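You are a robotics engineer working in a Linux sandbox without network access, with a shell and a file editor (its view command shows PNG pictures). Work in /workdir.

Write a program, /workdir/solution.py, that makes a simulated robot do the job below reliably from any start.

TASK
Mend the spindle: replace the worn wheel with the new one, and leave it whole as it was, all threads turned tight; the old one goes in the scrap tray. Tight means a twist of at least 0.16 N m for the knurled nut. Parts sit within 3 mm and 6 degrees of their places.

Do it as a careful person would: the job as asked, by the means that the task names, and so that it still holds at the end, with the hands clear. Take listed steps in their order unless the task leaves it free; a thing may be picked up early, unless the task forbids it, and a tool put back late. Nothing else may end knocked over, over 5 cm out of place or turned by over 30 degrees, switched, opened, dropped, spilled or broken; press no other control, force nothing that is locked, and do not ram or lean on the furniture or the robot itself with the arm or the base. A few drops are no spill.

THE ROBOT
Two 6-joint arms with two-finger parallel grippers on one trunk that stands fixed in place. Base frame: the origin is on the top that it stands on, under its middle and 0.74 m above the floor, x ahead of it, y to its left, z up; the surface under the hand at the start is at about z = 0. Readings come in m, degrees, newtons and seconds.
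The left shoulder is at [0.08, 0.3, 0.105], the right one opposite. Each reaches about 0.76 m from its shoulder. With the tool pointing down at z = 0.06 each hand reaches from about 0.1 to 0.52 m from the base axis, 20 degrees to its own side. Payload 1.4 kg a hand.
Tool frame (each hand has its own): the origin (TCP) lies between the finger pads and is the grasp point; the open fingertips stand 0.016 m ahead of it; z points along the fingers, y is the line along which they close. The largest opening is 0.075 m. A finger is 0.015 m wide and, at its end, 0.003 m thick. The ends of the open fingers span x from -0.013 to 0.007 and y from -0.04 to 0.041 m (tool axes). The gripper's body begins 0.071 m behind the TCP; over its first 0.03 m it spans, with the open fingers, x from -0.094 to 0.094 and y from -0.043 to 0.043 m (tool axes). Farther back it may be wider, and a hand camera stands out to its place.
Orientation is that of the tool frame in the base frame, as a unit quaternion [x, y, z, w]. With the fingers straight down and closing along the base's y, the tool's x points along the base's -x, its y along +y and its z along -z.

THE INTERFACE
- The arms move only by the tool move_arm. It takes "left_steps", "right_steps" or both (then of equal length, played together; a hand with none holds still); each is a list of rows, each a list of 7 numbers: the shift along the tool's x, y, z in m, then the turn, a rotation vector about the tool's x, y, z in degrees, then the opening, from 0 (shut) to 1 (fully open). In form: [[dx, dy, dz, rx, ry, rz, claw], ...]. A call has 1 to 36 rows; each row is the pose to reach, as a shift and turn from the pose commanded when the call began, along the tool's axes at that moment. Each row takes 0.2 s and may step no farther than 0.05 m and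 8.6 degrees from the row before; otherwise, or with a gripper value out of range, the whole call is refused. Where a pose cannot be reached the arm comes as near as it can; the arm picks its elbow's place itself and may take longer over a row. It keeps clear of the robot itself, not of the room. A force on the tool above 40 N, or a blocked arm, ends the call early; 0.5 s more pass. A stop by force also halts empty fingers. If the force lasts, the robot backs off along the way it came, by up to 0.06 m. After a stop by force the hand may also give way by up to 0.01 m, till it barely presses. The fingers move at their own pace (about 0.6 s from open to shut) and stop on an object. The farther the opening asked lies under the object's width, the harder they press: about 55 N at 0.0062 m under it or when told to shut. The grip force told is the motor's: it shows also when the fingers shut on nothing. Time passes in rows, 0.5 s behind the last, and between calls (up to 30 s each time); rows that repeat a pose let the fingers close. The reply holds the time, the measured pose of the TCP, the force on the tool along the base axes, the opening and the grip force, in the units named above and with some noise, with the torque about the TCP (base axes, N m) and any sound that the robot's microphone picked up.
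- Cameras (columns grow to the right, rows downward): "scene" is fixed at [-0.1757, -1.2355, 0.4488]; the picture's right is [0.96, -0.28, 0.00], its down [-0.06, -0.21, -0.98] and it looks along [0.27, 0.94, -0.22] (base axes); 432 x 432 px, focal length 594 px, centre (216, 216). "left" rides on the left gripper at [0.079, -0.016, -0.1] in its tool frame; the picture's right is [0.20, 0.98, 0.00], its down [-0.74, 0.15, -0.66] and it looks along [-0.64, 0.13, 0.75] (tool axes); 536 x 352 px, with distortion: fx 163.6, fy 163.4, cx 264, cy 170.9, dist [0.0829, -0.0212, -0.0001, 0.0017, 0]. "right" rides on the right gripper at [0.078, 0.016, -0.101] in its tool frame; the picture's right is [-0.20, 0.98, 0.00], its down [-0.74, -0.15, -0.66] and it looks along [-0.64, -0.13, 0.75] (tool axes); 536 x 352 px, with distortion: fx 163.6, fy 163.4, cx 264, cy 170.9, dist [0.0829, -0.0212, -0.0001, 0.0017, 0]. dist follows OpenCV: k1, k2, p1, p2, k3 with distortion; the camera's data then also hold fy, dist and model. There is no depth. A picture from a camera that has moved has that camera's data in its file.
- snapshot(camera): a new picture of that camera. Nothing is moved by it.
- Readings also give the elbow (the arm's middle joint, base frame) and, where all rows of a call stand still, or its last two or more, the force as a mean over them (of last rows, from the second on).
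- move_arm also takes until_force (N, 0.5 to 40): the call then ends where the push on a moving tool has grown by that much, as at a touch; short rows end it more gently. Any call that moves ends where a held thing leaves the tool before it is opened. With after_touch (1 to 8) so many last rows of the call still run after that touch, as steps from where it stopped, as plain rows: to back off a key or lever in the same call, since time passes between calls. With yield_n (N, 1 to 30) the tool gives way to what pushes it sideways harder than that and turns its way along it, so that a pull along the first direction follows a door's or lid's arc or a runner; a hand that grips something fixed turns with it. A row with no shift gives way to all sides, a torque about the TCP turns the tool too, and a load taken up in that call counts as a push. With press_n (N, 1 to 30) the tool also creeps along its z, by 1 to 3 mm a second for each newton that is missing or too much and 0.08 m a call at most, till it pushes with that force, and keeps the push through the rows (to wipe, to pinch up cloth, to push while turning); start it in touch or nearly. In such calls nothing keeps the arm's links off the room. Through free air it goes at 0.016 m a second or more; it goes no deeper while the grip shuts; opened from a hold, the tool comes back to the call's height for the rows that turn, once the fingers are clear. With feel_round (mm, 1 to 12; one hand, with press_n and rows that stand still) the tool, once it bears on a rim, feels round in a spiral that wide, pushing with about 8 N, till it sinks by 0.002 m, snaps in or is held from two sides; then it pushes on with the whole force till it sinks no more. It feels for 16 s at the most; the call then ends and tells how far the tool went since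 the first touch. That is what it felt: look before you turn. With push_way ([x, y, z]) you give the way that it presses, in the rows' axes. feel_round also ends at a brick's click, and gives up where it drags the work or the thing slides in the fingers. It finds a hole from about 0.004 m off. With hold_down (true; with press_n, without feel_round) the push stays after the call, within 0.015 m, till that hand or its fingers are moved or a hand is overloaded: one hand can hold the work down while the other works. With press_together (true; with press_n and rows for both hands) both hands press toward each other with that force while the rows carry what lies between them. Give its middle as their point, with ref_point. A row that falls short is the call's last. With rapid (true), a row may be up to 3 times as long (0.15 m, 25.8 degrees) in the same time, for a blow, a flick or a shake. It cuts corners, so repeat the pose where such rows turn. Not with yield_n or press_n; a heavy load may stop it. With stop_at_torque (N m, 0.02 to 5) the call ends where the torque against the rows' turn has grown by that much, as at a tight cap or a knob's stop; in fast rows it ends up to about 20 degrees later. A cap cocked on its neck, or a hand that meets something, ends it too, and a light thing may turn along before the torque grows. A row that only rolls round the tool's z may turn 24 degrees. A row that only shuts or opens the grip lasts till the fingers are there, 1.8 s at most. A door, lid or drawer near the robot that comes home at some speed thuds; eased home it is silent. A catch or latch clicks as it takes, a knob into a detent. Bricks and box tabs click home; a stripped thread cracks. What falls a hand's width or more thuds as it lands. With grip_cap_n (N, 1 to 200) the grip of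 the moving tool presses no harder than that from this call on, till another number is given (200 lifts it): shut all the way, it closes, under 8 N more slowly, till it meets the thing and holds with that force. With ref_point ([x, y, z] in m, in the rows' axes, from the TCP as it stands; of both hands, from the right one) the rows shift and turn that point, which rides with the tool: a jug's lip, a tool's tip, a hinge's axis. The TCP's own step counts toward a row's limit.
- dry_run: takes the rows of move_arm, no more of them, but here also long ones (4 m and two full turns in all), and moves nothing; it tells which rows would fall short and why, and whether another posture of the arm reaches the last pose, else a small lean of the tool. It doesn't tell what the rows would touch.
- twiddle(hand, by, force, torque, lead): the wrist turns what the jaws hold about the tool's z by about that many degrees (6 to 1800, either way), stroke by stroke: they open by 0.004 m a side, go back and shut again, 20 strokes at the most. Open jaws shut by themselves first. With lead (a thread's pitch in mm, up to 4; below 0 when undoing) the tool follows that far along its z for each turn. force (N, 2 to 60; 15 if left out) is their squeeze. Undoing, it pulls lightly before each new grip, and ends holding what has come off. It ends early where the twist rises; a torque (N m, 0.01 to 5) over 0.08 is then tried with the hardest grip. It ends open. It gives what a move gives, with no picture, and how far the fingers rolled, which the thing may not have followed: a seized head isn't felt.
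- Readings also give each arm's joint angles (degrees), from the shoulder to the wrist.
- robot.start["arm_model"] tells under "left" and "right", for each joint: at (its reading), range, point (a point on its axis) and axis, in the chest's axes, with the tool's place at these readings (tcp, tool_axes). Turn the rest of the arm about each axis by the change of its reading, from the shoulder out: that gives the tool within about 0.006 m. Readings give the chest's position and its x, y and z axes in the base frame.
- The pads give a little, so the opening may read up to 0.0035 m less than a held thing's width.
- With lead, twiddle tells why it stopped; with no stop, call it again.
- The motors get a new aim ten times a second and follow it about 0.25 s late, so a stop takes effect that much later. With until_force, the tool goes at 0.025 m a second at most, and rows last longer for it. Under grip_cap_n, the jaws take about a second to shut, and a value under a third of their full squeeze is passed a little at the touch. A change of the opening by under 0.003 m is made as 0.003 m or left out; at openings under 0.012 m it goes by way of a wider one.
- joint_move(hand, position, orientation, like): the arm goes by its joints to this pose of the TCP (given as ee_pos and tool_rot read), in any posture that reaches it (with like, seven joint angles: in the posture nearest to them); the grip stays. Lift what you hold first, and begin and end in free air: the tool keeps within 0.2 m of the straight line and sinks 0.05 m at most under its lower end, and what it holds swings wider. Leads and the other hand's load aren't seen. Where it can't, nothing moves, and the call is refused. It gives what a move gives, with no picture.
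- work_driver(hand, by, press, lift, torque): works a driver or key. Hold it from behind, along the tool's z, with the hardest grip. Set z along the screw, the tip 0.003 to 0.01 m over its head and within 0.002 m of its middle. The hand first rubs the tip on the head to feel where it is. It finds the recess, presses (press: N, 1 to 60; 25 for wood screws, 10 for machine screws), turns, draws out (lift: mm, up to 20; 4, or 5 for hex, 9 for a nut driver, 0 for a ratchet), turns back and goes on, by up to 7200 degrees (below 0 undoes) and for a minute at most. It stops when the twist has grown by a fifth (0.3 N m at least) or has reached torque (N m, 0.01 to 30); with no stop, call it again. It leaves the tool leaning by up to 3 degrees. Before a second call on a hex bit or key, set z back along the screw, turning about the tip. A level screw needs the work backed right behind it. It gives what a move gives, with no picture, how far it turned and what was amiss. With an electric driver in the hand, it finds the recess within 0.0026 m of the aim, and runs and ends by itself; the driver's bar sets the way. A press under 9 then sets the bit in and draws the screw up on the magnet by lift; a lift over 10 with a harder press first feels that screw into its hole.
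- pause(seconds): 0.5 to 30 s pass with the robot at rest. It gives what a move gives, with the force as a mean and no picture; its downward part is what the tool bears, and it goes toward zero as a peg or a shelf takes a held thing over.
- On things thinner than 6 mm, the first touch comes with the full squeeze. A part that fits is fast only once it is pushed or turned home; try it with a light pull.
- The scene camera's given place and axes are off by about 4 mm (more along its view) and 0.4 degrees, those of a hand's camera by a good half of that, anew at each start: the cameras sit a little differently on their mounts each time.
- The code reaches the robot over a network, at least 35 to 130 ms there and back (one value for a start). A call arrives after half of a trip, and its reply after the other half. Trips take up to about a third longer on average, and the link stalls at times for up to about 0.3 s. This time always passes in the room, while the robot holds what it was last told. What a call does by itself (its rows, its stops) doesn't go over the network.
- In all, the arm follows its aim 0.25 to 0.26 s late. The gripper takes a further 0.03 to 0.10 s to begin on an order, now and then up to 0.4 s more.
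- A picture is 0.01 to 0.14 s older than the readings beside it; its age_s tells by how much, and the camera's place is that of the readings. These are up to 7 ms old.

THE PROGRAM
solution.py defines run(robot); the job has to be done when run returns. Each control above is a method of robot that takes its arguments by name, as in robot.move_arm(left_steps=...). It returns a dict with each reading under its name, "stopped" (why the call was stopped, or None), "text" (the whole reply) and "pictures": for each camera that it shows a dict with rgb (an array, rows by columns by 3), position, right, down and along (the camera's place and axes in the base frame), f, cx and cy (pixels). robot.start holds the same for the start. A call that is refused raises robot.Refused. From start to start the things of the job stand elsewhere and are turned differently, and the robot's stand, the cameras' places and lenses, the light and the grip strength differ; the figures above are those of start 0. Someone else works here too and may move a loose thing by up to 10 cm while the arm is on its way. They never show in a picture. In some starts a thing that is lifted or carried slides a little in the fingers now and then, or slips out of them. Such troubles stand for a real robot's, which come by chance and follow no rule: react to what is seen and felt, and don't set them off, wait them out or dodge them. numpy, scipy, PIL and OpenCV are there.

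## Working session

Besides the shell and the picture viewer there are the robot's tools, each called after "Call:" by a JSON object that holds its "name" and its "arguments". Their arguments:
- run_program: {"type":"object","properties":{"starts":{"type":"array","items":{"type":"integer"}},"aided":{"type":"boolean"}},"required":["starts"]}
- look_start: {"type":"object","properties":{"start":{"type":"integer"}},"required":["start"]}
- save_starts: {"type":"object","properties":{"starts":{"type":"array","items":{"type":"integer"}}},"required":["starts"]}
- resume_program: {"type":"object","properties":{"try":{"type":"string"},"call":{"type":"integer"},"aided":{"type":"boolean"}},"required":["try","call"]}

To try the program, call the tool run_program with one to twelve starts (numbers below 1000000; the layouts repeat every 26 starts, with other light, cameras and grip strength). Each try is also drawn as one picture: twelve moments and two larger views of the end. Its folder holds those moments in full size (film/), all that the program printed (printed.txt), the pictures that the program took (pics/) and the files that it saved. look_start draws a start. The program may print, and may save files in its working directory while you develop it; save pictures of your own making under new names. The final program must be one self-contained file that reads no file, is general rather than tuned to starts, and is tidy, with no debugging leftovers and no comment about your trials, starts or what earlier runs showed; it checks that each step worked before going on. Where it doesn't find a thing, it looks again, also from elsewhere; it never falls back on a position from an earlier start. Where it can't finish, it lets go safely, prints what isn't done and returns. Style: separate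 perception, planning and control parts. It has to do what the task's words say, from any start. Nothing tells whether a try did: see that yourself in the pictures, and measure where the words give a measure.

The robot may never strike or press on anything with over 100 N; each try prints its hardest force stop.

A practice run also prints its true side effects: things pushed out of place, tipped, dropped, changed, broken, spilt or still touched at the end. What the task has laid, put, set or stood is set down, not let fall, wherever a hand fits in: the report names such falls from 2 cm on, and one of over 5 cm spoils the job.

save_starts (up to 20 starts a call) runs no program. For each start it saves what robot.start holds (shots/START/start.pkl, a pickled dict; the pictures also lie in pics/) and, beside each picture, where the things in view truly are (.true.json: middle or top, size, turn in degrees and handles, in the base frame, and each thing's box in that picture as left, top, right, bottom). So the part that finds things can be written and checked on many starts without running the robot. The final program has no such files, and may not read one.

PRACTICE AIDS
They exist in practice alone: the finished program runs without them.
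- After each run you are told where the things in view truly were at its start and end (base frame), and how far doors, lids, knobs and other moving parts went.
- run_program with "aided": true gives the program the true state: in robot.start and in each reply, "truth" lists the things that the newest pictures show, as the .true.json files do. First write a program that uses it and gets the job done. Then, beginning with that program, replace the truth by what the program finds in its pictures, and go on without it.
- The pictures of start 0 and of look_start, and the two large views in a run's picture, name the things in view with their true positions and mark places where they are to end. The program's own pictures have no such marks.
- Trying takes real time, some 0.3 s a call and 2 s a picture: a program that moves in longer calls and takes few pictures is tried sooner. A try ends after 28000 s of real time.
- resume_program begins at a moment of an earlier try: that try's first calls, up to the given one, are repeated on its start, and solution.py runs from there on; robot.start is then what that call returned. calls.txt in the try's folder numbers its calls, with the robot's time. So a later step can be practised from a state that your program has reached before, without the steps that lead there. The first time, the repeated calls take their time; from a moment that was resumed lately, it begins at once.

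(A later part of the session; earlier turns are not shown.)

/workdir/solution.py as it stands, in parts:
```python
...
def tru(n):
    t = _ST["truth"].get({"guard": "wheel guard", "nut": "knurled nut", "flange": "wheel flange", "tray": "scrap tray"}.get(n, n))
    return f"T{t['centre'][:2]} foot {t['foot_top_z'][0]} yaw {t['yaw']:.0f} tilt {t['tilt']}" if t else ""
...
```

```bash
cd /workdir && wc -l src/*.py && cat src/p8_job.py
```

```text
    39 src/base0.py
    60 src/dev.py
    13 src/e1.py
    31 src/e2.py
     9 src/e3.py
    18 src/e4.py
   110 src/p0_head.py
   109 src/p1_solids.py
   158 src/p2_things.py
   231 src/p3_vision.py
   281 src/p4_find.py
   489 src/p5_plan.py
   250 src/p6_hand.py
   201 src/p7_lookout.py
   377 src/p8_job.py
    77 src/x1.py
  2453 total
class Job:
    """The steps of the repair."""

    STEPS = ((GUARD, "table"), (NUT, "table"), (FLANGE, "table"), (WORN_WHEEL, "tray"),
             (NEW_WHEEL, "spindle"), (FLANGE, "spindle"), (NUT, "spindle"), (GUARD, "spindle"))
    NUT_FREE = NUT.seat + THREAD_LENGTH
    TIGHT = 0.45

    def __init__(self, robot):
        self.bench = Bench()
        left, right = self.hands = [Hand(robot, side, self.bench) for side in ("left", "right")]
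        left.other, right.other = right, left
        self.bench.arms = [left.arm, right.arm]
        self.lookout = Lookout(robot, self.hands, self.bench)
        self.hand = right
        self.to_do = list(self.STEPS)

    def mend(self):
        self.lookout.survey()
        while self.to_do:
            self.bring(*self.to_do[0])
            del self.to_do[0]

    def bring(self, part, goal):
        for attempt in range(12):
            self.bench.setbacks = attempt
            try:
                checkpoint(self); note("STEP", part.name, goal)  #dbg
                if self.hand.part is None:
                    self.take(part, goal)
                if not self.hand.part.roll:
                    return {"table": self.park, "tray": self.scrap, "spindle": self.mount}[goal]()
                self.turn_over()
            except Trouble as trouble:
                print(f"Trouble: {trouble}.")
                note("TROUBLE", trouble)  #dbg
                self.back_off()
        place = None if part.name in self.bench.lost else self.bench.place_of(part)
        if goal != "tray" or place is None or not lies_in_tray(self.bench, place):
            raise Trouble(f"the {part.name} could not be brought to the {goal}")

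    def back_off(self):
        """Bring the hand straight up out of the work."""
        hand = self.hand
        if hand.part is None and hand.opening == 0:
            hand.set_opening(hand.width + 0.012)
        lowest = hand.now[2, 3] - 0.02 if hand.part is None else hand.load[2, 3]
        lift = (CLEAR if self.bench.from_shaft(hand.now) < 0.05 else TRAY_HOVER) - lowest
        if lift > 0.006:
            hand.move(raised(hand.now, lift), 0.04)

    def take(self, part, goal):
        """Take a part off the spindle or up from where it lies."""
        bench = self.bench
        if part is FLANGE and part.name in bench.lost and bench.setbacks % 3 == 2:
            self.topple(part)
        for thing in (TRAY, part) if goal == "tray" else (part,):
            if thing.name in bench.lost:
                self.lookout.seek(bench.as_it_lies(thing))
        part = bench.as_it_lies(part)
        tool = self.reach(part, "rim" if part.roll else goal)
        hand, place = self.hand, bench.place_of(part)
        part = as_taken(part, place)
        if part is NUT and part.name in bench.stack:
            self.unscrew()
            hand.held = inverse(grasp_on(NUT, 0, NUT.tilts[0]))
        else:
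            hand.settle(tool)
            hand.grip(part, LOOSE if part.roll > 0 else FIRM)
            hand.held = hand.holding(part, tool, place).held
        hand.part = part
        bench.forget(part)
        hand.move(raised(hand.now, place[2, 3] + rise_over(bench, part, place) - hand.load[2, 3]), 0.04)
        self.lookout.look(hand)
        note("  took", hand.side, hand.width, fmt(hand.held), tru(part.name))  #dbg

    def reach(self, part, goal):
        """Bring the open fingers round a part; gives the tool's pose for the grip."""
        def shift():
            if part.name in self.bench.stack or self.bench.behind_spindle(part, hand.now @ hand.mount):
                self.lookout.look_at_spindle(hand)
                return np.zeros(3)
            try:
                return apply(self.lookout.look_at(hand, part) - place, as_taken(part, place).pad * EZ)
            except Trouble:
                hand.barred.append(hand.solve(tool))
                raise

        # The two hands don't place a part quite alike, so each new plan may be followed farther.
        for tolerance in (0.006, 0.012, 0.018):
            place, plan = self.bench.place_of(part), plan_grasp(self.hands, self.bench, part, goal)
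            if plan is None:
                self.shove(part)
                continue
            hand, tool = plan
            rise = max(HOVER, min(CLEAR + 0.02 - tool[2, 3], rise_over(self.bench, part, place)))
            self.bring_in(hand, raised(tool, rise), as_taken(part, place).gap)
            moved = shift()
            if np.linalg.norm(moved) > tolerance or abs(self.bench.place_of(part)[:3, 2] @ place[:3, 2]) < 0.85:
                continue
            hand.settle(raised(pose(moved) @ tool, rise - 0.005), 0.002)
            if not hand.move(pose(moved) @ tool, until_force=GENTLE):
                hand.barred.append(hand.solve(tool))
                break
            moved = shift()
            if np.linalg.norm(moved) < 0.012:
                return pose(moved) @ tool
            self.back_off()
        raise Trouble(f"the fingers did not get round the {part.name}")

    def bring_in(self, hand, tool, opening):
        self.hand = hand
        hand.other.rest()
        hand.set_opening(opening)
        hand.travel(tool)

    def shove(self, part):
        """With the fingertips, bring a part out of a corner or from its rim onto a face."""
        plan = plan_shove(self.hands, self.bench, part) if part.name in self.bench.loose else None
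        if plan is None:
            self.bench.lost[part.name] = self.bench.place_of(part)[:3, 3]
            raise Trouble(f"no hand gets at the {part.name}")
        (hand, tool, way), top = plan, top_of(part, self.bench.place_of(part))
        self.bring_in(hand, raised(tool, TRAY_HOVER), SHUT)
        tool = pose(top_of(part, self.lookout.look_at(hand, part)) - top) @ tool
        note("SHOVE", hand.side, fmt(tool), way)  #dbg
        if apart(raised(tool, TRAY_HOVER), hand.now)[0] < 0.012:
            hand.drag([tool, pose(way) @ tool])
            hand.move(raised(hand.now, TRAY_HOVER))
            self.lookout.miss(part, self.lookout.look(hand))
        if part.name in self.bench.lost:
            self.lookout.seek(part)

    def topple(self, part):
        """A shiny part that leans mirrors the table, which hides its outline. Pinch it and let it tip over."""
        hand = nearest(self.hands, self.bench.lost[part.name])[0]
        spot = self.lookout.glimpse(hand, part)
        tools = None if spot is None else plan_topple(hand, part, spot)
        note("TOPPLE", spot, tools is not None, tru(part.name))  #dbg
        if tools is not None:
            self.bring_in(hand, raised(tools[0], HOVER), FULL_OPENING)
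            hand.feel_way(tools[0])
            hand.set_opening(0.0, grip_cap_n=LIGHT)
            hand.move(tools[1])
            hand.set_opening(FULL_OPENING)
            hand.move(raised(tools[0], HOVER))
            self.bench.lost[part.name] = spot

    def carry_to_free_spot(self, goal):
        """Carry the held part over a spot that the camera shows to be bare; gives its pose there, or None."""
        hand = self.hand
        for _ in range(3):
            spot = plan_landing(hand, hand.joints, goal)
            if spot is None:
                break
            hand.travel(raised(spot, HOVER) @ inverse(hand.held))
            taken = covered_table(self.lookout.look(hand), around(spot[:3, 3], hand.part.radius + 0.012))
            note("  park", fmt(spot), taken.sum(), apart(spot, hand.load)[1])  #dbg
            if taken.sum() < 4 and (goal == "rim" or apart(spot, hand.load)[1] < 12):
                return spot
            self.bench.bare &= ~taken
        return None

    def park(self, goal="table"):
        spot = self.carry_to_free_spot(goal)
        if spot is None:
            raise Trouble(f"there is no free spot for the {self.hand.part.name}")
        self.set_down(spot, HOVER)

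    def turn_over(self):
        """Stand the held part on its rim, and roll it on between loose fingers until it tips onto the right face."""
        hand, part, spot = self.hand, self.hand.part, self.carry_to_free_spot("rim")
        if spot is None:
            return self.park()
        hand.drag([pose(shift) @ spot @ inverse(hand.held) for shift in rolling_shifts(part, spot)],
                  grip_cap_n=LOOSE / 3)
        hand.look(); note("ROLLED", hand.width, fmt(hand.now), hand.reply[hand.side + "_wrist_force"], tru(hand.part.name))  #dbg
        self.leave(turned_over(part), standing(apply(hand.now, PAD)), HOVER)

    def scrap(self):
        hand, bench = self.hand, self.bench
        for _ in range(3):
            if TRAY.name in bench.lost:
                self.lookout.seek(TRAY)
                hand.other.rest()
            tray = bench.place_of(TRAY)
            spot = plan_landing(hand, hand.joints, "tray")
            if spot is None:
                break
            hand.travel(raised(spot, TRAY_HOVER) @ inverse(hand.held))
            moved = (self.lookout.look_at(hand, TRAY) - tray)[:3, 3]
            if np.linalg.norm(moved) < 0.025:
                if not lies_in_tray(bench, self.set_down(pose(moved) @ spot, TRAY_HOVER)):
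                    raise Trouble("the worn wheel is not in the tray")
                return
        self.park("relay")
        raise Trouble("this hand does not get to the tray")

    def set_down(self, spot, rise):
        """Stand the held part on a spot; gives where it is seen afterwards."""
        hand = self.hand
        hand.touch_down(spot @ inverse(hand.held))
        return self.leave(hand.part, standing(hand.load[:3, 3], yaw_of(hand.load), spot[2, 3]), rise)

    def leave(self, part, place, rise):
        self.bench.enter(part, place)
        self.hand.let_go(self.hand.part)
        self.hand.move(raised(self.hand.now, rise))
        return self.lookout.look_at(self.hand, part)

    def mount(self):
        """Put the held part on its seat on the spindle."""
        hand, part = self.hand, self.hand.part
        seat = plan_landing(hand, hand.joints, "spindle")
        if seat is None or not self.thread_on(raised(seat, -part.seat)):
            self.back_off()
            self.park("table" if hand is nearest(self.hands, self.bench.spindle[:3, 3])[0] else "relay")
            raise Trouble(f"the {part.name} does not go on the spindle in this grip")
        self.bench.enter_on_spindle(part, hand.load[2, 3])
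        if part is NUT:
            self.screw_down()
        else:
            hand.let_go(part)
        hand.move(raised(hand.now, max(0.025, CLEAR + 0.015 - hand.now[2, 3])))
        if self.lookout.height_on_spindle(hand, part) > part.seat + 0.002:
            raise Trouble(f"the {part.name} is not down on its seat")
        self.bench.enter_on_spindle(part, part.seat)

    def thread_on(self, axis):
        """Lead the held part down over the shaft or the pins as far as it slides. False if it won't go."""
        def tool_at(height, aside=(0, 0), yaw=0.0):
            return axis @ standing(aside, yaw, height) @ inverse(self.hand.held)

        self.hand.travel(tool_at(CLEAR + 0.004))
        self.lookout.look_at_spindle(self.hand)
        for _ in range(3):
            self.line_up(tool_at)
            if self.slide_down(tool_at):
                return True
        return False

    def line_up(self, tool_at):
        """Bring the held part, by sight, to just over where it enters."""
        hand, entry = self.hand, self.hand.part.entry
        hand.move(tool_at(entry + 0.012), 0.04)
        for height in (0.008, 0.005, 0.004, 0.003, 0.003):
            self.lookout.look_at_spindle(hand)
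            distance, angle = apart(tool_at(hand.load[2, 3]) @ hand.held, hand.load)
            if height < 0.005 and distance < 0.0008 and angle < 1.2:
                return
            hand.creep(tool_at(entry + height))

    def slide_down(self, tool_at):
        """Lower the held part in short steps, and wiggle it where it sticks. False if it doesn't get down."""
        hand, part = self.hand, self.hand.part
        bottom = self.NUT_FREE if part is NUT else part.seat
        wiggles = [0.006, 0.0045, 0.003]
        for depth in (0.0, 0.004):
            hand.creep(tool_at(part.entry - depth))
        for _ in range(25):
            aim = max(hand.load[2, 3] - 0.009, bottom - 0.005)
            hand.move(tool_at(aim), 0.025)
            note("  in", round(aim, 4), fmt(inverse(self.bench.spindle) @ hand.load), hand.reply[hand.side + "_wrist_force"])  #dbg
            if aim > bottom - 0.002 and hand.load[2, 3] < aim + 0.005:
                continue
            self.lookout.look_at_spindle(hand)
            if hand.load[2, 3] < bottom + 0.0025:
                hand.move(tool_at(hand.load[2, 3] - 0.002), rest=0)
                return True
            if not wiggles:
                break
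            size, height = wiggles.pop(), hand.load[2, 3] - 0.0045
            note("WIGGLE", size)  #dbg
            hand.follow([hand.solve(tool_at(height, size * radial(angle), 700 * size * np.sin(np.radians(1.5 * angle))))
                         for angle in range(0, 721, 45)])
        return False

    def swing(self, yaw, height, step=7.5, **options):
        """Turn the hand about the shaft, as for a nut with its foot at that height. False if it stopped short."""
        hand = self.hand
        grasp = grasp_on(NUT, 0, NUT.tilts[0]) if hand.part is None else inverse(hand.held)
        turned = wrap(yaw - 180 - yaw_of(hand.now))
        yaws = np.linspace(yaw - turned, yaw, int(abs(turned) / step) + 2)[1:]
        path = [hand.solve(standing(self.bench.spindle[:3, 3], passed, height) @ grasp) for passed in yaws]
        return hand.follow(path, **options)

    def stroke_ends(self):
        yaws = stroke_yaws(self.hand, self.bench)
        if len(yaws) < 5:
            raise Trouble("there is no room to turn the nut")
        return yaws[0], yaws[-1], (yaws[-1] - yaws[0]) / 360 * PITCH

    def unscrew(self):
        """Undo the nut stroke by stroke, until it comes up at a light pull."""
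        hand, (low, high, lead) = self.hand, self.stroke_ends()
        height, nearly_free = self.bench.stack[NUT.name][1], self.NUT_FREE - 0.0013
        if height > nearly_free:
            # A nut that has fallen back on the thread's end may jam until it is turned in a little.
            self.swing(high, height, rest=1)
            hand.grip(NUT, LIGHT)
        for stroke in range(int(2 * THREAD_LENGTH / lead)):
            self.swing(low, height, rest=1)
            if stroke % 4 == 0:
                height = self.lookout.height_on_spindle(hand, NUT)
            hand.grip(NUT)
            height = min(height + lead, self.NUT_FREE)
            self.swing(high, height)
            if height > nearly_free:
                before = hand.now[2, 3]
                self.swing(high, height + 0.008, rest=1)
                note("  pull", stroke, round(hand.now[2, 3] - before, 4))  #dbg
                if hand.now[2, 3] - before > 0.0025:
                    return
                self.swing(high, height)
            hand.let_go(NUT)
        raise Trouble("the nut did not come off")

    def screw_down(self):
        """Run the held nut down its thread and turn it tight."""
        hand, (low, high, lead) = self.hand, self.stroke_ends()
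        height = self.NUT_FREE
        for stroke in range(int(2 * THREAD_LENGTH / lead)):
            press = 0.003 if height > self.NUT_FREE - 0.002 else 0.0
            ran_free = self.swing(low, height - lead - press, stop_at_torque=0.2)
            note("  stroke", stroke, ran_free, round(height, 4), hand.width, hand.reply[hand.side + "_wrist_force"], hand.reply[hand.side + "_wrist_torque"])  #dbg
            hand.let_go(NUT)
            height = max(height - lead, NUT.seat)
            self.swing(high, height, rest=1)
            if stroke % 3 == 0 or not ran_free:
                height = self.lookout.height_on_spindle(hand, NUT)
            if stroke == 0 and height < NUT.seat + THREAD_LENGTH / 3:
                self.bench.enter_on_spindle(turned_over(NUT), height)
                raise Trouble("the thread does not take the nut this way up")
            if not ran_free and height < NUT.seat + 0.002 and self.tighten(height):
                return
            hand.grip(NUT, LIGHT)
        raise Trouble("the nut did not get tight")

    def tighten(self, height):
        """Turn the nut on in small steps until it resists enough. False if it keeps turning."""
        hand = self.hand
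        start = yaw_of(hand.now) + 180
        hand.grip(NUT)
        for turned in np.arange(1.5, 50, 1.5):
            self.swing(start - turned, height)
            note("  tighten", turned, round(wrap(start - 180 - yaw_of(hand.now)), 1), hand.reply[hand.side + "_wrist_force"], hand.reply[hand.side + "_wrist_torque"])  #dbg
            if hand.twist > self.TIGHT:
                hand.let_go(NUT)
                return True
        return False

    def put_down_here(self):
        hand = self.hand
        if hand.part is not None:
            hand.move(raised(hand.now, -0.004 - hand.load[2, 3]), until_force=GENTLE / 2)
            hand.let_go(hand.part)

    def withdraw(self):
        """Put down what is still held and take the hands out of the way."""
        steps = [self.back_off, self.park, self.put_down_here] if self.hand.part is not None else []
        steps += [self.back_off] if self.bench.spindle is not None else []
        for step in steps + [self.hand.rest, self.hand.other.rest]:
            try:
                step()
            except Exception as trouble:
                print(f"While withdrawing: {trouble}.")


def run(robot):
    job = Job(robot)
    try:
        job.mend()
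        print("The new wheel is on, the nut is tight, the guard is back and the worn wheel lies in the scrap tray.")
    except Exception as trouble:
        print(f"Stopped: {trouble}.")
        print("Not done: " + ", ".join(f"{part.name} to the {goal}" for part, goal in job.to_do) + ".")
    job.withdraw()
```

```bash
cd /workdir && cat src/p6_hand.py
```

```text
# ======================================================================================
# Control
# ======================================================================================

# The push at which a move that may meet something is ended, and three limits for the grip, in N.
GENTLE = 20
LOOSE, LIGHT, FIRM = 4, 15, 200


class Trouble(Exception):
    """A step did not work out."""


class NoWay(Trouble):
    """The arm does not get where it should go."""


class Hand:
    """One arm with its gripper and camera.

    The arm's base and joints are not quite where the robot tells. `told` is the arm in the robot's terms, as are
    `read` and `aim`; `arm`, `now` and all targets are true, as far as the camera has shown.
    `gripped` is the part between the fingers. Once it moves with the hand it is also `part`, in the pose `held`.
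    """

    def __init__(self, robot, side, bench):
        self.robot, self.side, self.bench = robot, side, bench
        self.told = Arm(robot.start["arm_model"][side], robot.start["chest position"])
        self.arm = copy(self.told)
        self.reply = robot.start
        self.aim = self.read
        self.offset = self.usual_offset = np.zeros(6)
        self.bearings, self.barred = [], []
        self.opening = FULL_OPENING
        self.mount = inverse(self.read) @ Picture(robot.start["pictures"][side]).given
        self.gripped = self.part = self.held = self.other = None

    @property
    def read(self):
        return pose(self.reply[self.side + "_ee_pos"],
                    Rotation.from_quat(self.reply[self.side + "_tool_rot"]).as_matrix())

    @property
    def width(self):
        return self.reply[self.side + "_width"]

    @property
    def twist(self):
        """The torque on the tool about the upright, in N m."""
        return self.reply[self.side + "_wrist_torque"][2]

    @property
    def joints(self):
        return self.told.joints(self.read) + self.offset

    @property
    def now(self):
        return self.arm.tool(self.joints)

    @property
    def load(self):
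        """The pose of the held part."""
        return self.now @ self.held

    @property
    def outward(self):
        return np.sign(self.arm.base[1])

    @property
    def at_rest(self):
        return self.arm.posture(45 * self.outward, 0.2, 0.23, 20)

    def holding(self, part, tool, place):
        """This hand as it would be after taking a part from its place with the tool in that pose."""
        twin = copy(self)
        twin.bench = self.bench.without(part)
        twin.part, twin.held = part, inverse(tool) @ place
        if is_round(part):
            twin.held = twin.held @ standing((0, 0), heading(twin.held[1]) - 90)
        return twin

    def solve(self, tool):
        joints = self.arm.joints(tool)
        if joints is None:
            raise NoWay(f"a pose is out of the {self.side} arm's reach")
        return joints

    def look(self):
        picture = Picture(self.robot.snapshot(camera=self.side)["pictures"][self.side])
        return hand_view(picture, self.now, self.mount, self.width)

    def recalibrate(self):
        """Place the arm's base and joints so that they agree with all its bearings on the spindle."""
        frame, offsets = calibrate(self.told, self.bearings)
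        change = self.bench.spindle @ inverse(frame)
        self.arm.base = apply(change, self.told.base)
        self.offset = self.usual_offset = np.array([yaw_of(change), *offsets])

    def anchor(self, seen):
        """Take over where the camera sees the spindle now; this holds until the arm travels."""
        readings, tool = self.told.joints(self.read), inverse(self.mount @ seen)
        self.bearings.append((readings, tool))
        self.recalibrate()
        self.offset = self.solve(self.bench.spindle @ tool) - readings

    def slack(self, joints):
        return -99.0 if joints is None else self.arm.slack(joints - self.offset)

    def limited(self, joints, slack):
        """Rows of joint angles, kept that far inside the joints' ranges."""
        return np.clip(joints, self.arm.low + self.offset + slack, self.arm.high + self.offset - slack)

    def tool_balls(self, opening=None, loaded=False):
        if not loaded or self.part is None:
            return gripper_balls(opening or max(self.opening, self.width), self.mount[:3, 3])
        balls, load = self.tool_balls(self.part.width), part_balls(self.part)
        return np.vstack([balls, np.column_stack([apply(self.held, load[:, :3]), load[:, 3]])])

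    def clearance(self, joints, on_tool, skip=(), floor=0.0):
        """For rows of joint angles: the smallest gap between this arm and anything else, the other arm resting."""
        tool, links = self.arm.balls(joints, on_tool)
        other = np.concatenate(self.other.arm.balls(self.other.at_rest, self.other.tool_balls()), axis=1)[0]
        balls = np.concatenate([tool, links[:, :9]], axis=1)
        points = balls[..., :3]
        gaps = np.min([self.bench.distance(points, skip), from_balls(points, other) - 0.02, points[..., 2] - floor], 0)
        # The arm's own shape is well known, so a gap to it counts fourfold.
        own = 4 * (from_balls(tool[..., :3], links[:, 5:]) - tool[..., 3] - 0.012)
        return np.minimum((gaps - balls[..., 3]).min(1), own.min(1))

    def send(self, aims, **options):
        """Move through poses in the robot's terms. False if it stopped short."""
        for first in range(0, len(aims), 36):
            ways = [inverse(self.aim) @ aim for aim in aims[first:first + 36]]
            rows = [[*way[:3, 3].tolist(), *turn_of(way).tolist(), float(self.opening / FULL_OPENING)] for way in ways]
            self.reply = self.robot.move_arm(**{self.side + "_steps": rows}, **options)
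            self.aim = aims[first:first + 36][-1]
            distance, angle = apart(self.aim, self.read)
            if self.reply["stopped"] or "out of reach" in self.reply["text"] or distance > 0.03 or angle > 8:
                note("STOP", self.side, self.reply["stopped"], round(distance, 4), round(angle, 1))  #dbg
                self.stay_here()
                return False
        return True

    def stay_here(self):
        """After a stop the commanded pose, from which all rows count, is not known exactly; command it anew."""
        self.aim = self.read
        with suppress(self.robot.Refused):
            self.reply = self.robot.joint_move(
                hand=self.side, position=self.reply[self.side + "_ee_pos"],
                orientation=self.reply[self.side + "_tool_rot"], like=self.reply[self.side + "_joint angles"])
            note("  resync", apart(self.aim, self.read), self.width)  #dbg

    def follow(self, path, rest=0, **options):
        """Move through true joint angles, then stand for `rest` rows. False if it stopped short."""
        aims = [self.aim]
        for aim in self.told.chain(self.limited(path, 0.7) - self.offset)[0]:
            aims += between(aims[-1], aim, 0.048, 8.4)
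        arrived = self.send(aims[1:] + aims[-1:] * rest, **options)
        if self.gripped is not None and self.width < 0.6 * self.gripped.width:
            name, self.gripped, self.part = self.gripped.name, None, None
            self.bench.lost[name] = self.now[:3, 3]
            raise Trouble(f"the {name} slipped out of the fingers")
        return arrived

    def move(self, target, speed=0.06, rest=1, **options):
        """Move straight to a pose."""
        return self.follow([self.solve(step) for step in between(self.now, target, speed * 0.2, 6)], rest, **options)

    def feel_way(self, target):
        """Move slowly to a pose, unless something is in the way."""
        if not self.move(target, until_force=GENTLE):
            raise Trouble(f"the {self.side} hand met something")

    def creep(self, target):
        """Make a short move, aiming beyond the pose by as much as the joints' friction holds back."""
        point = PAD if self.part is None else self.held[:3, 3]
        lag = apply(self.aim, point) - apply(self.read, point)
        self.move(pose(0.75 * np.clip(lag, -0.003, 0.003)) @ target, 0.02)

    def settle(self, target, tolerance=0.0008):
        for _ in range(3):
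            if apart(target, self.now)[0] > tolerance:
                self.creep(target)

    def travel(self, target):
        """Go to a pose or to joint angles by a way that keeps clear of everything."""
        self.offset = self.usual_offset
        goal = self.solve(target) if np.ndim(target) == 2 else target
        for _ in range(3):
            if np.abs(goal - self.joints).max() < 1.5:
                return
            route = plan_route(self, self.joints, goal)
            if route is None:
                raise NoWay(f"the {self.side} arm finds no free way")
            if self.follow(self.paced(np.concatenate([joint_steps(a, b, 0.5) for a, b in zip(route, route[1:])])), 1):
                return
        raise NoWay(f"the {self.side} arm was stopped on its way")

    def paced(self, path):
        """Thin a dense path out to one entry a row, easing in and out."""
        tools = self.arm.chain(path)[0]
        turns = Rotation.from_matrix(tools[:, :3, :3])
        steps = np.maximum(np.linalg.norm(np.diff(tools[:, :3, 3], axis=0), axis=1) / 0.03,
                           np.degrees((turns[:-1].inv() * turns[1:]).magnitude()) / 7)
        rows = np.concatenate([[0], np.cumsum(steps)])
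        speeds = np.array([0.3, 0.7] + [1] * max(0, int(np.ceil(rows[-1])) - 2) + [0.7, 0.3])
        return path[np.minimum(np.searchsorted(rows, np.cumsum(speeds) / speeds.sum() * rows[-1]), len(path) - 1)]

    def rest(self):
        self.travel(self.at_rest)

    def set_opening(self, opening, **options):
        self.opening, self.gripped = opening, None
        self.send([self.aim], **options)

    def grip(self, part, force=FIRM):
        """Shut the fingers on a part; open them again if they are not on it."""
        self.set_opening(0.0, grip_cap_n=force)
        if not -0.004 < self.width - part.width < 0.002:
            note("grip width", self.width)  #dbg
            self.set_opening(max(part.gap, min(self.width + 0.006, FULL_OPENING)))
            self.bench.lost[part.name] = self.now[:3, 3]
            raise Trouble(f"the fingers missed the {part.name}")
        self.gripped = part

    def touch_down(self, target):
        """Lower the tool, from just over the pose `target`, until it or the held part bears on something."""
        self.move(raised(target, 0.008))
        for height in np.arange(0.004, -0.02, -0.003):
            if not self.follow([self.solve(raised(target, height))]):
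                break
            if self.read[2, 3] - self.aim[2, 3] > 0.0045:
                note("  down", round(height, 3), fmt(self.load if self.part else self.now), self.reply[self.side + "_wrist_force"])  #dbg
                self.follow([self.solve(raised(target, height + 0.003))])
                return
        raise Trouble(f"the {self.side} hand felt nothing under it")

    def drag(self, poses, **options):
        """Go down to the first pose, or bear lightly on what lies over it, and move slowly through the others."""
        self.feel_way(raised(poses[0], 0.024))
        self.settle(raised(poses[0], 0.024))
        self.feel_way(poses[0])
        path = [step for a, b in zip(poses, poses[1:]) for step in between(a, b, 0.003, 6)]
        self.follow([self.solve(step) for step in path], 1, **options)

    def let_go(self, part):
        self.part = None
        self.set_opening(part.gap)
```

```bash
cd /workdir && cp -r src src_053 && python3 mk.py final && python3 lint.py; wc -l solution.py; cp solution.py final_053.py; cat src/p5_plan.py
```

```text
2178 lines
never loaded {'run', '_'}
edges {'eye'}
undefined set()
2178 solution.py
# ======================================================================================
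# Planning
# ======================================================================================

TOOL_DOWN = np.diag([-1.0, 1.0, -1.0])
WORK_RADIUS = 0.48
YAWS = np.arange(-180, 180, 10.0)
SPARE_TILTS = (8, 0, -10, -20, -30, 35, 42)
TILT_RANGE = (-37, 47)
TURNING_TILTS = (-32, 38)
RIGHTING_TILTS = (60, 45, -30, 75, -42, 30)
SHOVING_TILTS = (-32, -15, 0, 18, 38)
# The height of a part's foot when it is clear of the shaft, and how far over a part or the tray the hand waits.
CLEAR = SHAFT_TOP + 0.014
HOVER = 0.04
TRAY_HOVER = 0.055
# Where a stroke that rolls a part over begins, gets down and ends, from the spot where the part stands on its rim.
ROLLING_STROKE = np.array([-0.025, 0.015, 0.045])
# Postures that a way may pass: the reach from the arm's base, the height and the tilt of the tool.
STOPOVERS = ((0.2, 0.13, 10), (0.16, 0.2, 14), (0.2, 0.21, 20), (0.3, 0.08, 18), (0.3, 0.16, 20), (0.28, 0.23, 25),
             (0.17, 0.27, 31), (0.22, 0.29, 35), (0.33, 0.31, 42))


def tool_axes(yaw, tilt):
    """The fingers point down and lean by `tilt` toward the heading `yaw`; the camera is behind them."""
    return turn(yaw * EZ) @ turn(-tilt * EY) @ TOOL_DOWN


def grasp_on(part, yaw, tilt):
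    """The tool's pose in a part's frame."""
    axes = tool_axes(yaw, tilt)
    return pose(part.pad * EZ - axes @ PAD, axes)


class Arm:
    """Kinematics of one arm. Its joints: heading, shoulder, elbow, wrist pitch, wrist yaw, roll."""

    SHOULDER_OUT, UPPER, FORE, WRIST = 0.02, 0.264, np.array([0.245, 0.0, 0.06]), 0.074
    TOOL = pose((0.166, 0, -0.044), turn(90 * EY))

    def __init__(self, model, chest):
        self.base = np.add(chest, [*model["point"][0][:2], model["point"][1][2]])
        ranges = np.delete(np.array(model["range"], float), 2, axis=0)
        ranges[0] = np.abs(ranges[0]).min() * np.array([-1, 1])
        ranges[4] -= 90
        self.low, self.high = ranges.T

    def heading_to(self, point):
        return heading(point - self.base)

    def distance_to(self, point):
        return np.linalg.norm((point - self.base)[..., :2], axis=-1)

    def joints(self, tool):
        """The joint angles for a tool pose, or None if the arm is too short."""
        wrist = tool @ inverse(self.TOOL)
        azimuth = self.heading_to(wrist[:3, 3])
        pitch, yaw, roll = Rotation.from_matrix(turn(-azimuth * EZ) @ wrist[:3, :3]).as_euler("YZX", degrees=True)
        out = self.distance_to(wrist[:3, 3]) - self.SHOULDER_OUT - self.WRIST * np.cos(np.radians(pitch))
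        up = wrist[2, 3] - self.base[2] + self.WRIST * np.sin(np.radians(pitch))
        span, fore = np.hypot(out, up), np.linalg.norm(self.FORE)
        if not 0.05 < span < self.UPPER + fore:
            return None
        at_shoulder = np.arccos((self.UPPER ** 2 + span ** 2 - fore ** 2) / (2 * self.UPPER * span))
        at_elbow = np.arccos((self.UPPER ** 2 + fore ** 2 - span ** 2) / (2 * self.UPPER * fore))
        shoulder = np.degrees(np.arctan2(out, up) - at_shoulder)
        elbow = np.degrees(np.pi - at_elbow + np.arctan2(self.FORE[2], self.FORE[0]))
        return np.array([azimuth, shoulder, elbow, pitch + 90 - shoulder - elbow, yaw, roll])

    def slack(self, joints):
        """How far the nearest joint is from its limit, or the elbow from being stretched."""
        return min(np.min(joints - self.low), np.min(self.high - joints), (joints[2] - 22) / 4)

    def chain(self, joints):
        """For rows of joint angles: the tool poses, and balls that cover the links from the wrist back."""
        def about(axis, angles):
            return turn(np.outer(angles, axis))

        q = np.atleast_2d(joints).T
        upper = about(EZ, q[0]) @ about(EY, q[1])
        fore = upper @ about(EY, q[2] - 90)
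        link = fore @ about(EY, q[3])
        shoulder = self.base + self.SHOULDER_OUT * radial(q[0])
        elbow = shoulder + self.UPPER * upper[..., 2]
        knuckle = elbow + fore @ self.FORE
        wrist = np.tile(np.eye(4), (len(knuckle), 1, 1))
        wrist[:, :3, 3] = knuckle + self.WRIST * link[..., 0]
        wrist[:, :3, :3] = link @ about(EZ, q[4]) @ about(EX, q[5])
        centres = [wrist[:, :3, 3] + 0.05 * link[..., 2]]
        centres += [knuckle + s * (elbow - knuckle) for s in np.arange(5) / 5]
        centres += [elbow + s * (shoulder - elbow) for s in np.arange(7) / 6]
        balls = np.stack(centres, axis=1)
        return wrist @ self.TOOL, np.concatenate([balls, np.full((*balls.shape[:2], 1), 0.042)], axis=2)

    def tool(self, joints):
        return self.chain(joints)[0][0]

    def posture(self, azimuth, reach, height, tilt):
        return self.joints(pose((self.base + reach * radial(azimuth)) * [1, 1, 0] + height * EZ,
                                tool_axes(azimuth, tilt)))

    def balls(self, joints, on_tool):
        """For rows of joint angles: the balls that ride on the tool, and those of the links."""
        tools, links = self.chain(joints)
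        moved = np.tile(on_tool, (len(tools), 1, 1))
        moved[..., :3] = np.einsum("nij,kj->nki", tools[:, :3, :3], on_tool[:, :3]) + tools[:, None, :3, 3]
        return moved, links


def calibrate(arm, bearings):
    """Where the spindle stands in an arm's own terms, and how far its joints are from their readings.

    A bearing is a pair of joint readings and the tool's pose in the spindle's frame.
    """
    joints, tools = map(np.array, zip(*bearings))

    def misses(x):
        miss = arm.chain(joints + [0, *x[4:]])[0] - standing(x, x[3], x[2]) @ tools
        return np.concatenate([miss[:, :3, 3].ravel() / 0.002, miss[:, :3, :3].ravel() / 0.012,
                               x[4:] / [2, 2, 2, 3, 3], [x[2] / 0.005]])

    first = arm.tool(joints[0]) @ inverse(tools[0])
    x = least_squares(misses, [*first[:2, 3], 0, yaw_of(first), 0, 0, 0, 0, 0], loss="soft_l1", x_scale="jac").x
    return standing(x, x[3], x[2]), x[4:]


def outside(excess):
    """The signed distance from a box-like shape, given how far a point exceeds it along each axis."""
    return np.linalg.norm(np.maximum(excess, 0), axis=-1) + np.minimum(excess.max(-1), 0)


def from_post(points, foot, radius, top):
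    across = np.linalg.norm(points[..., :2] - foot[:2], axis=-1)
    return outside(np.stack([across - radius, points[..., 2] - top], axis=-1))


def from_solid(points, solid):
    if isinstance(solid, Box):
        return outside(np.abs(points - solid.centre) - solid.half)
    return np.maximum(from_post(points, solid.centre, solid.radius, solid.high), -points[..., 2])


def from_balls(points, balls):
    return np.min(np.linalg.norm(points[..., None, :] - balls[..., None, :, :3], axis=-1) - balls[..., None, :, 3], -1)


def from_trunk(points):
    """The trunk is a round foot with a mast that leans back."""
    mast = unit(np.array([-0.3, 0.0, 1.0]))
    off_mast = np.linalg.norm(np.cross(points - 0.06 * EZ, mast), axis=-1) - 0.03
    return np.minimum(from_post(points, np.zeros(2), 0.052, 0.08), off_mast)


def from_arm_foot(points, base):
    """An arm stands on a post and a flat plate."""
    plate = outside(np.abs(points - base * [1, 1, 0]) - [0.038, 0.105, 0.045])
    return np.minimum(from_post(points, base, 0.042, 0.12), plate)


class Bench:
    """What is known of the things on the table.

    By name, `stack` holds the parts on the spindle with their heights, `loose` the other things with their places,
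    and `lost` the points near which things have to be looked for again. `setbacks` counts those of the present step.
    """

    def __init__(self):
        self.arms = []
        self.spindle = None
        self.leaflets = []
        self.bare = np.zeros(TABLE.shape[:2], bool)
        self.stack = {part.name: (part, part.seat) for part in STACK}
        self.loose = {}
        self.lost = {}
        self.setbacks = 0
        self.random = np.random.default_rng(0)

    def variation(self):
        """A random part for a plan's score, so that a plan which keeps failing gives way to others."""
        return self.random.uniform(-1, 1) * np.clip(0.1 * (self.setbacks - 2), 0, 0.3)

    def place_of(self, thing):
        if thing.name in self.stack:
            return raised(self.spindle, self.stack[thing.name][1])
        return self.loose.get(thing.name, (thing, None))[1]

    def as_it_lies(self, thing):
        return {**self.stack, **self.loose}.get(thing.name, (thing, None))[0]

    def forget(self, thing):
        for entries in (self.stack, self.loose, self.lost):
            entries.pop(thing.name, None)

    def without(self, thing):
        twin = copy(self)
        twin.stack, twin.loose, twin.lost = dict(self.stack), dict(self.loose), dict(self.lost)
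        twin.forget(thing)
        return twin

    def enter(self, thing, place):
        self.forget(thing)
        if is_round(thing) and not is_tipped(place):
            place = standing(apply(place, thing.pad * EZ), yaw_of(place), place[2, 3])
        self.loose[thing.name] = (thing, place)

    def enter_on_spindle(self, part, height):
        self.forget(part)
        self.stack[part.name] = (part, height)

    def from_shaft(self, place):
        return np.linalg.norm((place - self.spindle)[:2, 3])

    def things(self, skip):
        """(solids, place) of all that may hide the thing `skip`."""
        return ([(spindle_solids(self.stack.values()), self.spindle)] + [(LEAFLET, place) for place in self.leaflets]
                + [(thing.solids, place) for thing, place in self.without(skip).without(TRAY).loose.values()])

    def behind_spindle(self, part, camera):
        """Whether the spindle hides the middle of a part from a camera in that pose."""
        eye, middle = apply(inverse(self.spindle), [camera[:3, 3], apply(self.place_of(part), part.height / 2 * EZ)])
        return any(solid.hit(eye, (middle - eye)[None])[0] < 1 for solid in spindle_solids(self.stack.values()))

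    def distance(self, points, skip=()):
        """How far points are from the nearest thing, other than the table and the things named in `skip`."""
        gaps = [from_trunk(points)] + [from_arm_foot(points, arm.base) for arm in self.arms]
        planes = LEAFLET[0].planes
        gaps += [np.max(apply(inverse(place), points) @ planes[:, :3].T + planes[:, 3], -1) for place in self.leaflets]
        things = [(thing.solids, place) for thing, place in self.loose.values() if thing.name not in skip]
        if self.spindle is not None:
            stack = [entry for name, entry in self.stack.items() if name not in skip]
            things.append((spindle_solids(stack), self.spindle))
        for solids, place in things:
            local = apply(inverse(place), points)
            gaps += [from_solid(local, solid) for solid in solids]
        return np.min(gaps, axis=0)


def shortest_route(nodes, is_free):
    """The shortest free chain of the given joint angles from the first to the second, or None."""
    cost = np.linalg.norm((nodes[:, None] - nodes) * [1, 1.5, 1.5, 0.7, 0.7, 0.4], axis=2) + 8
    free = set()
    for _ in range(500):
        length, onward = dijkstra(cost, indices=1, return_predecessors=True)
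        if np.isinf(length[0]):
            break
        route = [0]
        while route[-1] != 1:
            route.append(onward[route[-1]])
        for a, b in zip(route, route[1:]):
            if (a, b) not in free and not is_free(joint_steps(nodes[a], nodes[b], 2.5)):
                cost[a, b] = cost[b, a] = np.inf
                break
            free.add((a, b))
        else:
            return nodes[route]
    return None


def plan_route(hand, start, goal):
    """Joint angles between which the arm goes from the start to the goal, clear of everything; or None."""
    arm, on_tool = hand.arm, hand.tool_balls(loaded=True)
    ends = hand.clearance([start, goal], on_tool)
    stops = [arm.joints(raised(arm.tool(end), lift)) for end in (start, goal) for lift in (0.03, 0.06, 0.1, 0.15)]
    if ends[0] < 0:
        stops += [arm.joints(pose(way * radial(start[0])) @ arm.tool(start)) for way in (-0.05, 0.05)]
    for middle in np.linspace(start, goal, 6):
        for reach, height, tilt in STOPOVERS:
            stops.append(arm.posture(middle[0], reach, height, tilt))
            stops.append(np.concatenate([stops[-1][:4], middle[4:]]))
    stops = np.unique(np.round(hand.limited([joints for joints in stops if joints is not None], 2.5)), axis=0)
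    for margin in (0.025, 0.015, 0.007):
        def clear(path):
            eased = [gap - 0.002 + max(0.04 * margin, -0.1 * gap) * np.abs(path - end).max(1)
                     for gap, end in zip(ends, (start, goal))]
            return hand.clearance(path, on_tool) >= np.minimum(margin, np.minimum(*eased))

        route = shortest_route(np.vstack([start, goal, stops[clear(stops)]]), lambda path: clear(path).all())
        if route is not None:
            note("  route", hand.side, len(route), margin, ends.round(3), goal.round())  #dbg
            return route
    return None


def nearest(hands, point):
    return sorted(hands, key=lambda hand: hand.arm.distance_to(point))


def joint_steps(a, b, step):
    return np.linspace(a, b, int(np.abs(b - a).max() / step) + 2)[1:]


def ease(hand, part, grasp, place, yaws, rise, spare=False):
    """For each yaw of a part at a place: how well the hand gets there from `rise` over it; -inf if it doesn't.

    The part itself is in the way only if it is tipped or to be spared.
    """
    scores = np.full(len(yaws), -np.inf)
    on_tool = hand.tool_balls(part.gap)
    skip = [] if spare or is_tipped(place) else [part.name]
    skip += [TRAY.name] if lies_in_tray(hand.bench, place) else []
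    floor = 0.0 if part is GUARD or is_tipped(place) else -0.03
    for k, yaw in enumerate(yaws):
        tool = turned_to(place, yaw) @ grasp
        if is_round(part) and is_tipped(place) and abs(tool[2, 1]) > 0.3:
            continue
        path = [hand.arm.joints(raised(tool, lift)) for lift in (0, 0.02, max(0.03, rise / 2), rise)]
        slack = min(map(hand.slack, path))
        if slack > 2.5 and all(np.abs(path[0] - joints).max() > 8 for joints in hand.barred):
            gap = hand.clearance(path, on_tool, skip, floor).min()
            if gap > -0.003:
                scores[k] = np.interp(gap, [-0.003, 0.005, 0.02], [-1, 0.3, 1]) + min(slack, 8) / 20
                scores[k] -= abs(path[0][5]) / 200 + abs(hand.bench.variation())
    return scores


def rise_over(bench, part, place):
    """How far over a place a part has to be lifted before it travels."""
    if place[2, 3] > HOUSING_TOP - 0.01:
        return CLEAR - (HOUSING_TOP if is_tipped(place) else place[2, 3])
    if part is GUARD and is_tipped(place):
        return HOVER + 0.03
    return TRAY_HOVER if lies_in_tray(bench, place) else HOVER


def rolling_shifts(part, spot):
    """The shifts of the hand that roll a part on from where it stands on its rim, in the pose `spot`.

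    The hand comes down on a slant, for a push from straight above might tip the part back.
    """
    down = max(0.004, -part.roll * part.pad - 0.003) - apply(spot, part.pad * EZ)[2]
    return np.outer(part.roll * ROLLING_STROKE, radial(heading(spot[:3, 2]))) + np.outer((0.005, down, down), EZ)


def landings(hand, goal):
    """The places at the goal where the hand can put the part that it holds, as (score, place); best first."""
    bench, part, grasp, onward, found = hand.bench, hand.part, inverse(hand.held), [], []
    tilt = np.degrees(np.arctan2(-hand.held[0, 2], -hand.held[2, 2]))
    if goal == "spindle":
        places = [raised(bench.spindle, part.seat)] if min(part.tilts) - 7 < tilt < max(part.tilts) + 7 else []
    elif goal == "tray":
        places = [bench.place_of(TRAY) @ pose((x, 0, TRAY_FLOOR)) for x in (0, -0.025, 0.025)]
    elif goal == "rim":
        flat = tilt if part.roll < 0 else wrap(tilt + 180)
        leaning = np.clip(flat, *TILT_RANGE)
        places = parking_spots(hand, bench, part) if abs(flat - leaning) < 111 else []
        tipping = pose(axes=turn((tilt - leaning) * EY))
        grasp = raised(tipping, half_height(part, tipping)) @ raised(grasp, -part.height / 2)
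        onward = [standing(shift) @ grasp for shift in rolling_shifts(part, tipping)[::2]]
    else:
        places = parking_spots(hand, bench, part, shared=goal == "relay")
    for rank, place in enumerate(places):
        yaws = np.array([yaw_of(place)]) if part is GUARD and goal == "spindle" else YAWS
        rise = rise_over(bench, part, place)
        scores = np.min([ease(hand, part, tool, place, yaws, rise) for tool in [grasp, *onward]], axis=0)
        if part is GUARD:
            # Best it faces the arm as it does on the spindle.
            swing = hand.arm.heading_to(place[:3, 3]) - hand.arm.heading_to(bench.spindle[:3, 3])
            scores -= np.abs(wrap(yaws - yaw_of(bench.spindle) - swing)) / 100
        if np.isfinite(scores.max()):
            tool = turned_to(place, yaws[scores.argmax()]) @ grasp
            found.append((scores.max() - 0.1 * rank + bench.variation(), tool @ hand.held))
    return sorted(found, key=lambda landing: -landing[0])


def plan_landing(hand, start, goal):
    """The best place at the goal to which the held part can be carried from the joint angles `start`, or None."""
    for _, place in landings(hand, goal):
        over = hand.solve(raised(place, rise_over(hand.bench, hand.part, place)) @ inverse(hand.held))
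        if plan_route(hand, start, over) is not None:
            return place
    return None


def plan_grasp(hands, bench, part, goal):
    """The hand and the tool's pose with which a part is best taken in order to bring it to the goal, or None.

    A part that lies awkwardly is taken in whatever way will do, to be put down in a better place first.
    """
    place = bench.place_of(part)
    if is_tipped(place) and is_round(part):
        tilts = [tilt + side * lean(place) for tilt in part.tilts[1:2] + SPARE_TILTS for side in (-1, 1)]
        return best_grasp(hands, bench, as_taken(part, place), "rim", tilts, least=-9)
    if is_tipped(place):
        tilts = RIGHTING_TILTS if lean(place) > 45 else part.tilts + SPARE_TILTS
        return best_grasp(hands, bench, part, "table", tilts, least=-9)
    tilts = part.tilts if part.name in bench.stack else part.tilts + SPARE_TILTS
    return (best_grasp(hands, bench, part, goal, TURNING_TILTS if goal == "rim" else part.tilts, least=0.4)
            or best_grasp(hands, bench, part, "table", tilts, least=-9))


def best_grasp(hands, bench, part, goal, tilts, least):
    place, plans = bench.place_of(part), []
    rise = rise_over(bench, part, place)
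    for hand in hands:
        for rank, tilt in enumerate(tilts):
            grasp = raised(grasp_on(part, 0, tilt), 0.003 if part is GUARD and is_tipped(place) else 0)
            scores = ease(hand, part, grasp, place, YAWS, max(rise, HOVER))
            scores[scores < least] = -np.inf
            if part is GUARD and goal == "spindle":
                scores += ease(hand, part, grasp, raised(bench.spindle, part.seat),
                               YAWS + yaw_of(bench.spindle) - yaw_of(place), CLEAR - part.seat)
            tool = turned_to(place, YAWS[scores.argmax()]) @ grasp
            score = scores.max() - 0.1 * min(rank, 3) - hand.arm.distance_to(bench.spindle[:3, 3])
            if goal != "table" and np.isfinite(score):
                score += max((there for there, _ in landings(hand.holding(part, tool, place), goal)), default=-np.inf)
            if np.isfinite(score):
                plans.append((score + bench.variation(), hand, tool))
    for _, hand, tool in sorted(plans, key=lambda plan: -plan[0]):
        lifted = hand.solve(raised(tool, rise))
        if (plan_route(hand, hand.joints, lifted) is not None
                and plan_landing(hand.holding(part, tool, place), lifted, goal) is not None):
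            return hand, tool
    return None


def plan_shove(hands, bench, part):
    """The hand, the pose and the stroke with which the shut fingertips shove a part that lies awkwardly; or None.

    It goes into the open or, if it is tipped, along its axis onto a face. The fingers push from behind; where they
    don't fit in there, they bear on its top.
    """
    place, plans = bench.place_of(part), []
    top, tipped, yaws = top_of(part, place), is_tipped(place), YAWS[::2]
    behind, under = (part.height / 2 + 0.022, 0.007) if tipped else (part.radius + 0.02, part.height / 2)
    for ahead in radial(heading(place[:3, 2]) + np.arange(0, 360, 180 if tipped else 30)):
        track = top - 0.005 * EZ + np.outer((0.02, 0.04, 0.06), ahead)
        room = bench.distance(track, [part.name]) - part.radius
        if room.min() < -0.004 or floor_at(bench, pose(track[-1])) != floor_at(bench, pose(top)):
            continue
        strokes = ((True, top - under * EZ - behind * ahead, behind + 0.024),
                   (False, top - 0.007 * EZ - (0 if tipped else 0.45 * part.radius) * ahead, 0.06))
        for hand, tilt, (pushing, start, length) in product(hands, SHOVING_TILTS, strokes):
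            tip = pose(axes=tool_axes(0, tilt)) @ pose(-FINGERTIP)
            scores = np.min([ease(hand, part._replace(gap=SHUT), tip, pose(start + way * ahead), yaws, TRAY_HOVER,
                                  spare=pushing and way == 0) for way in (0, length / 2, length)], axis=0)
            if np.isfinite(scores.max()):
                tool = standing(start, yaws[scores.argmax()], start[2]) @ tip
                plans.append((scores.max() + 50 * room.mean() + 2 * pushing, hand, tool, length * ahead))
    return max(plans, key=lambda plan: plan[0])[1:] if plans else None


def plan_topple(hand, part, spot):
    """The tool's pose round a part at that spot, and one that leans less; or None."""
    wide = part._replace(gap=FULL_OPENING, pad=spot[2] + 0.005)
    grasps = grasp_on(wide, 0, 30), raised(grasp_on(wide, 0, 3), 0.005)
    scores = sum(ease(hand, wide, grasp, standing(spot), YAWS, HOVER) for grasp in grasps)
    return standing(spot, YAWS[scores.argmax()]) @ np.array(grasps) if np.isfinite(scores.max()) else None


def parking_spots(hand, bench, part, shared=False):
    """Places on the bare table with room round them, within easy reach and near the spindle; best first.

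    A shared place is one where the other hand can take the part over.
    """
    room = distance_transform_edt(bench.bare) * CELL - part.radius
    gap = bench.distance(TABLE + 0.01 * EZ) - part.radius
    score = (np.minimum(room, 0.05) + np.interp(gap, (0, 0.07, 0.14), (0, 0.07, 0.095))
             - 0.5 * np.maximum(np.abs(hand.arm.distance_to(TABLE) - 0.315) - 0.065, 0)
             - (0.02 if part is GUARD else 0.08) * np.linalg.norm(TABLE - bench.spindle[:3, 3], axis=-1))
    if shared:
        score -= 2 * np.maximum(np.max([arm.distance_to(TABLE) for arm in bench.arms], axis=0) - 0.46, 0)
    score[(room < 0.012) | (gap < 0.025) | ~around(bench.spindle[:3, 3], WORK_RADIUS - 0.05)] = -np.inf
    spots = []
    while len(spots) < 8 and np.isfinite(score.max()):
        spots.append(standing(TABLE.reshape(-1, 3)[score.argmax()]))
        score[around(spots[-1][:3, 3], 0.04)] = -np.inf
    return spots


def stroke_yaws(hand, bench):
    """The tool's yaws, in rising order, through which the hand can turn the nut in one stroke."""
    yaws = hand.arm.heading_to(bench.spindle[:3, 3]) + np.linspace(-60, 60, 17)
    free = np.isfinite(ease(hand, NUT, grasp_on(NUT, 0, NUT.tilts[0]), raised(bench.spindle, NUT.seat), yaws, 0.018))
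    runs = np.split(np.flatnonzero(free), np.flatnonzero(np.diff(np.flatnonzero(free)) > 1) + 1)
    return yaws[max(runs, key=len)]


def lies_in_tray(bench, place):
    tray = bench.place_of(TRAY)
    return tray is not None and np.all(np.abs((inverse(tray) @ place)[:2, 3]) < TRAY.solids[0].half[:2])


def floor_at(bench, place):
    """The height of the surface on which a loose part at that place stands."""
    if np.all(np.abs((inverse(bench.spindle) @ place)[:2, 3]) < HOUSING[0].half[:2]):
        return HOUSING_TOP
    return TRAY_FLOOR if lies_in_tray(bench, place) else 0.0
```

```bash
cd /workdir && cmp solution.py final_053.py && grep -c "dbg\|checkpoint\|tru(" solution.py; awk 'length>120' solution.py | wc -l
```

```text
0
0
```

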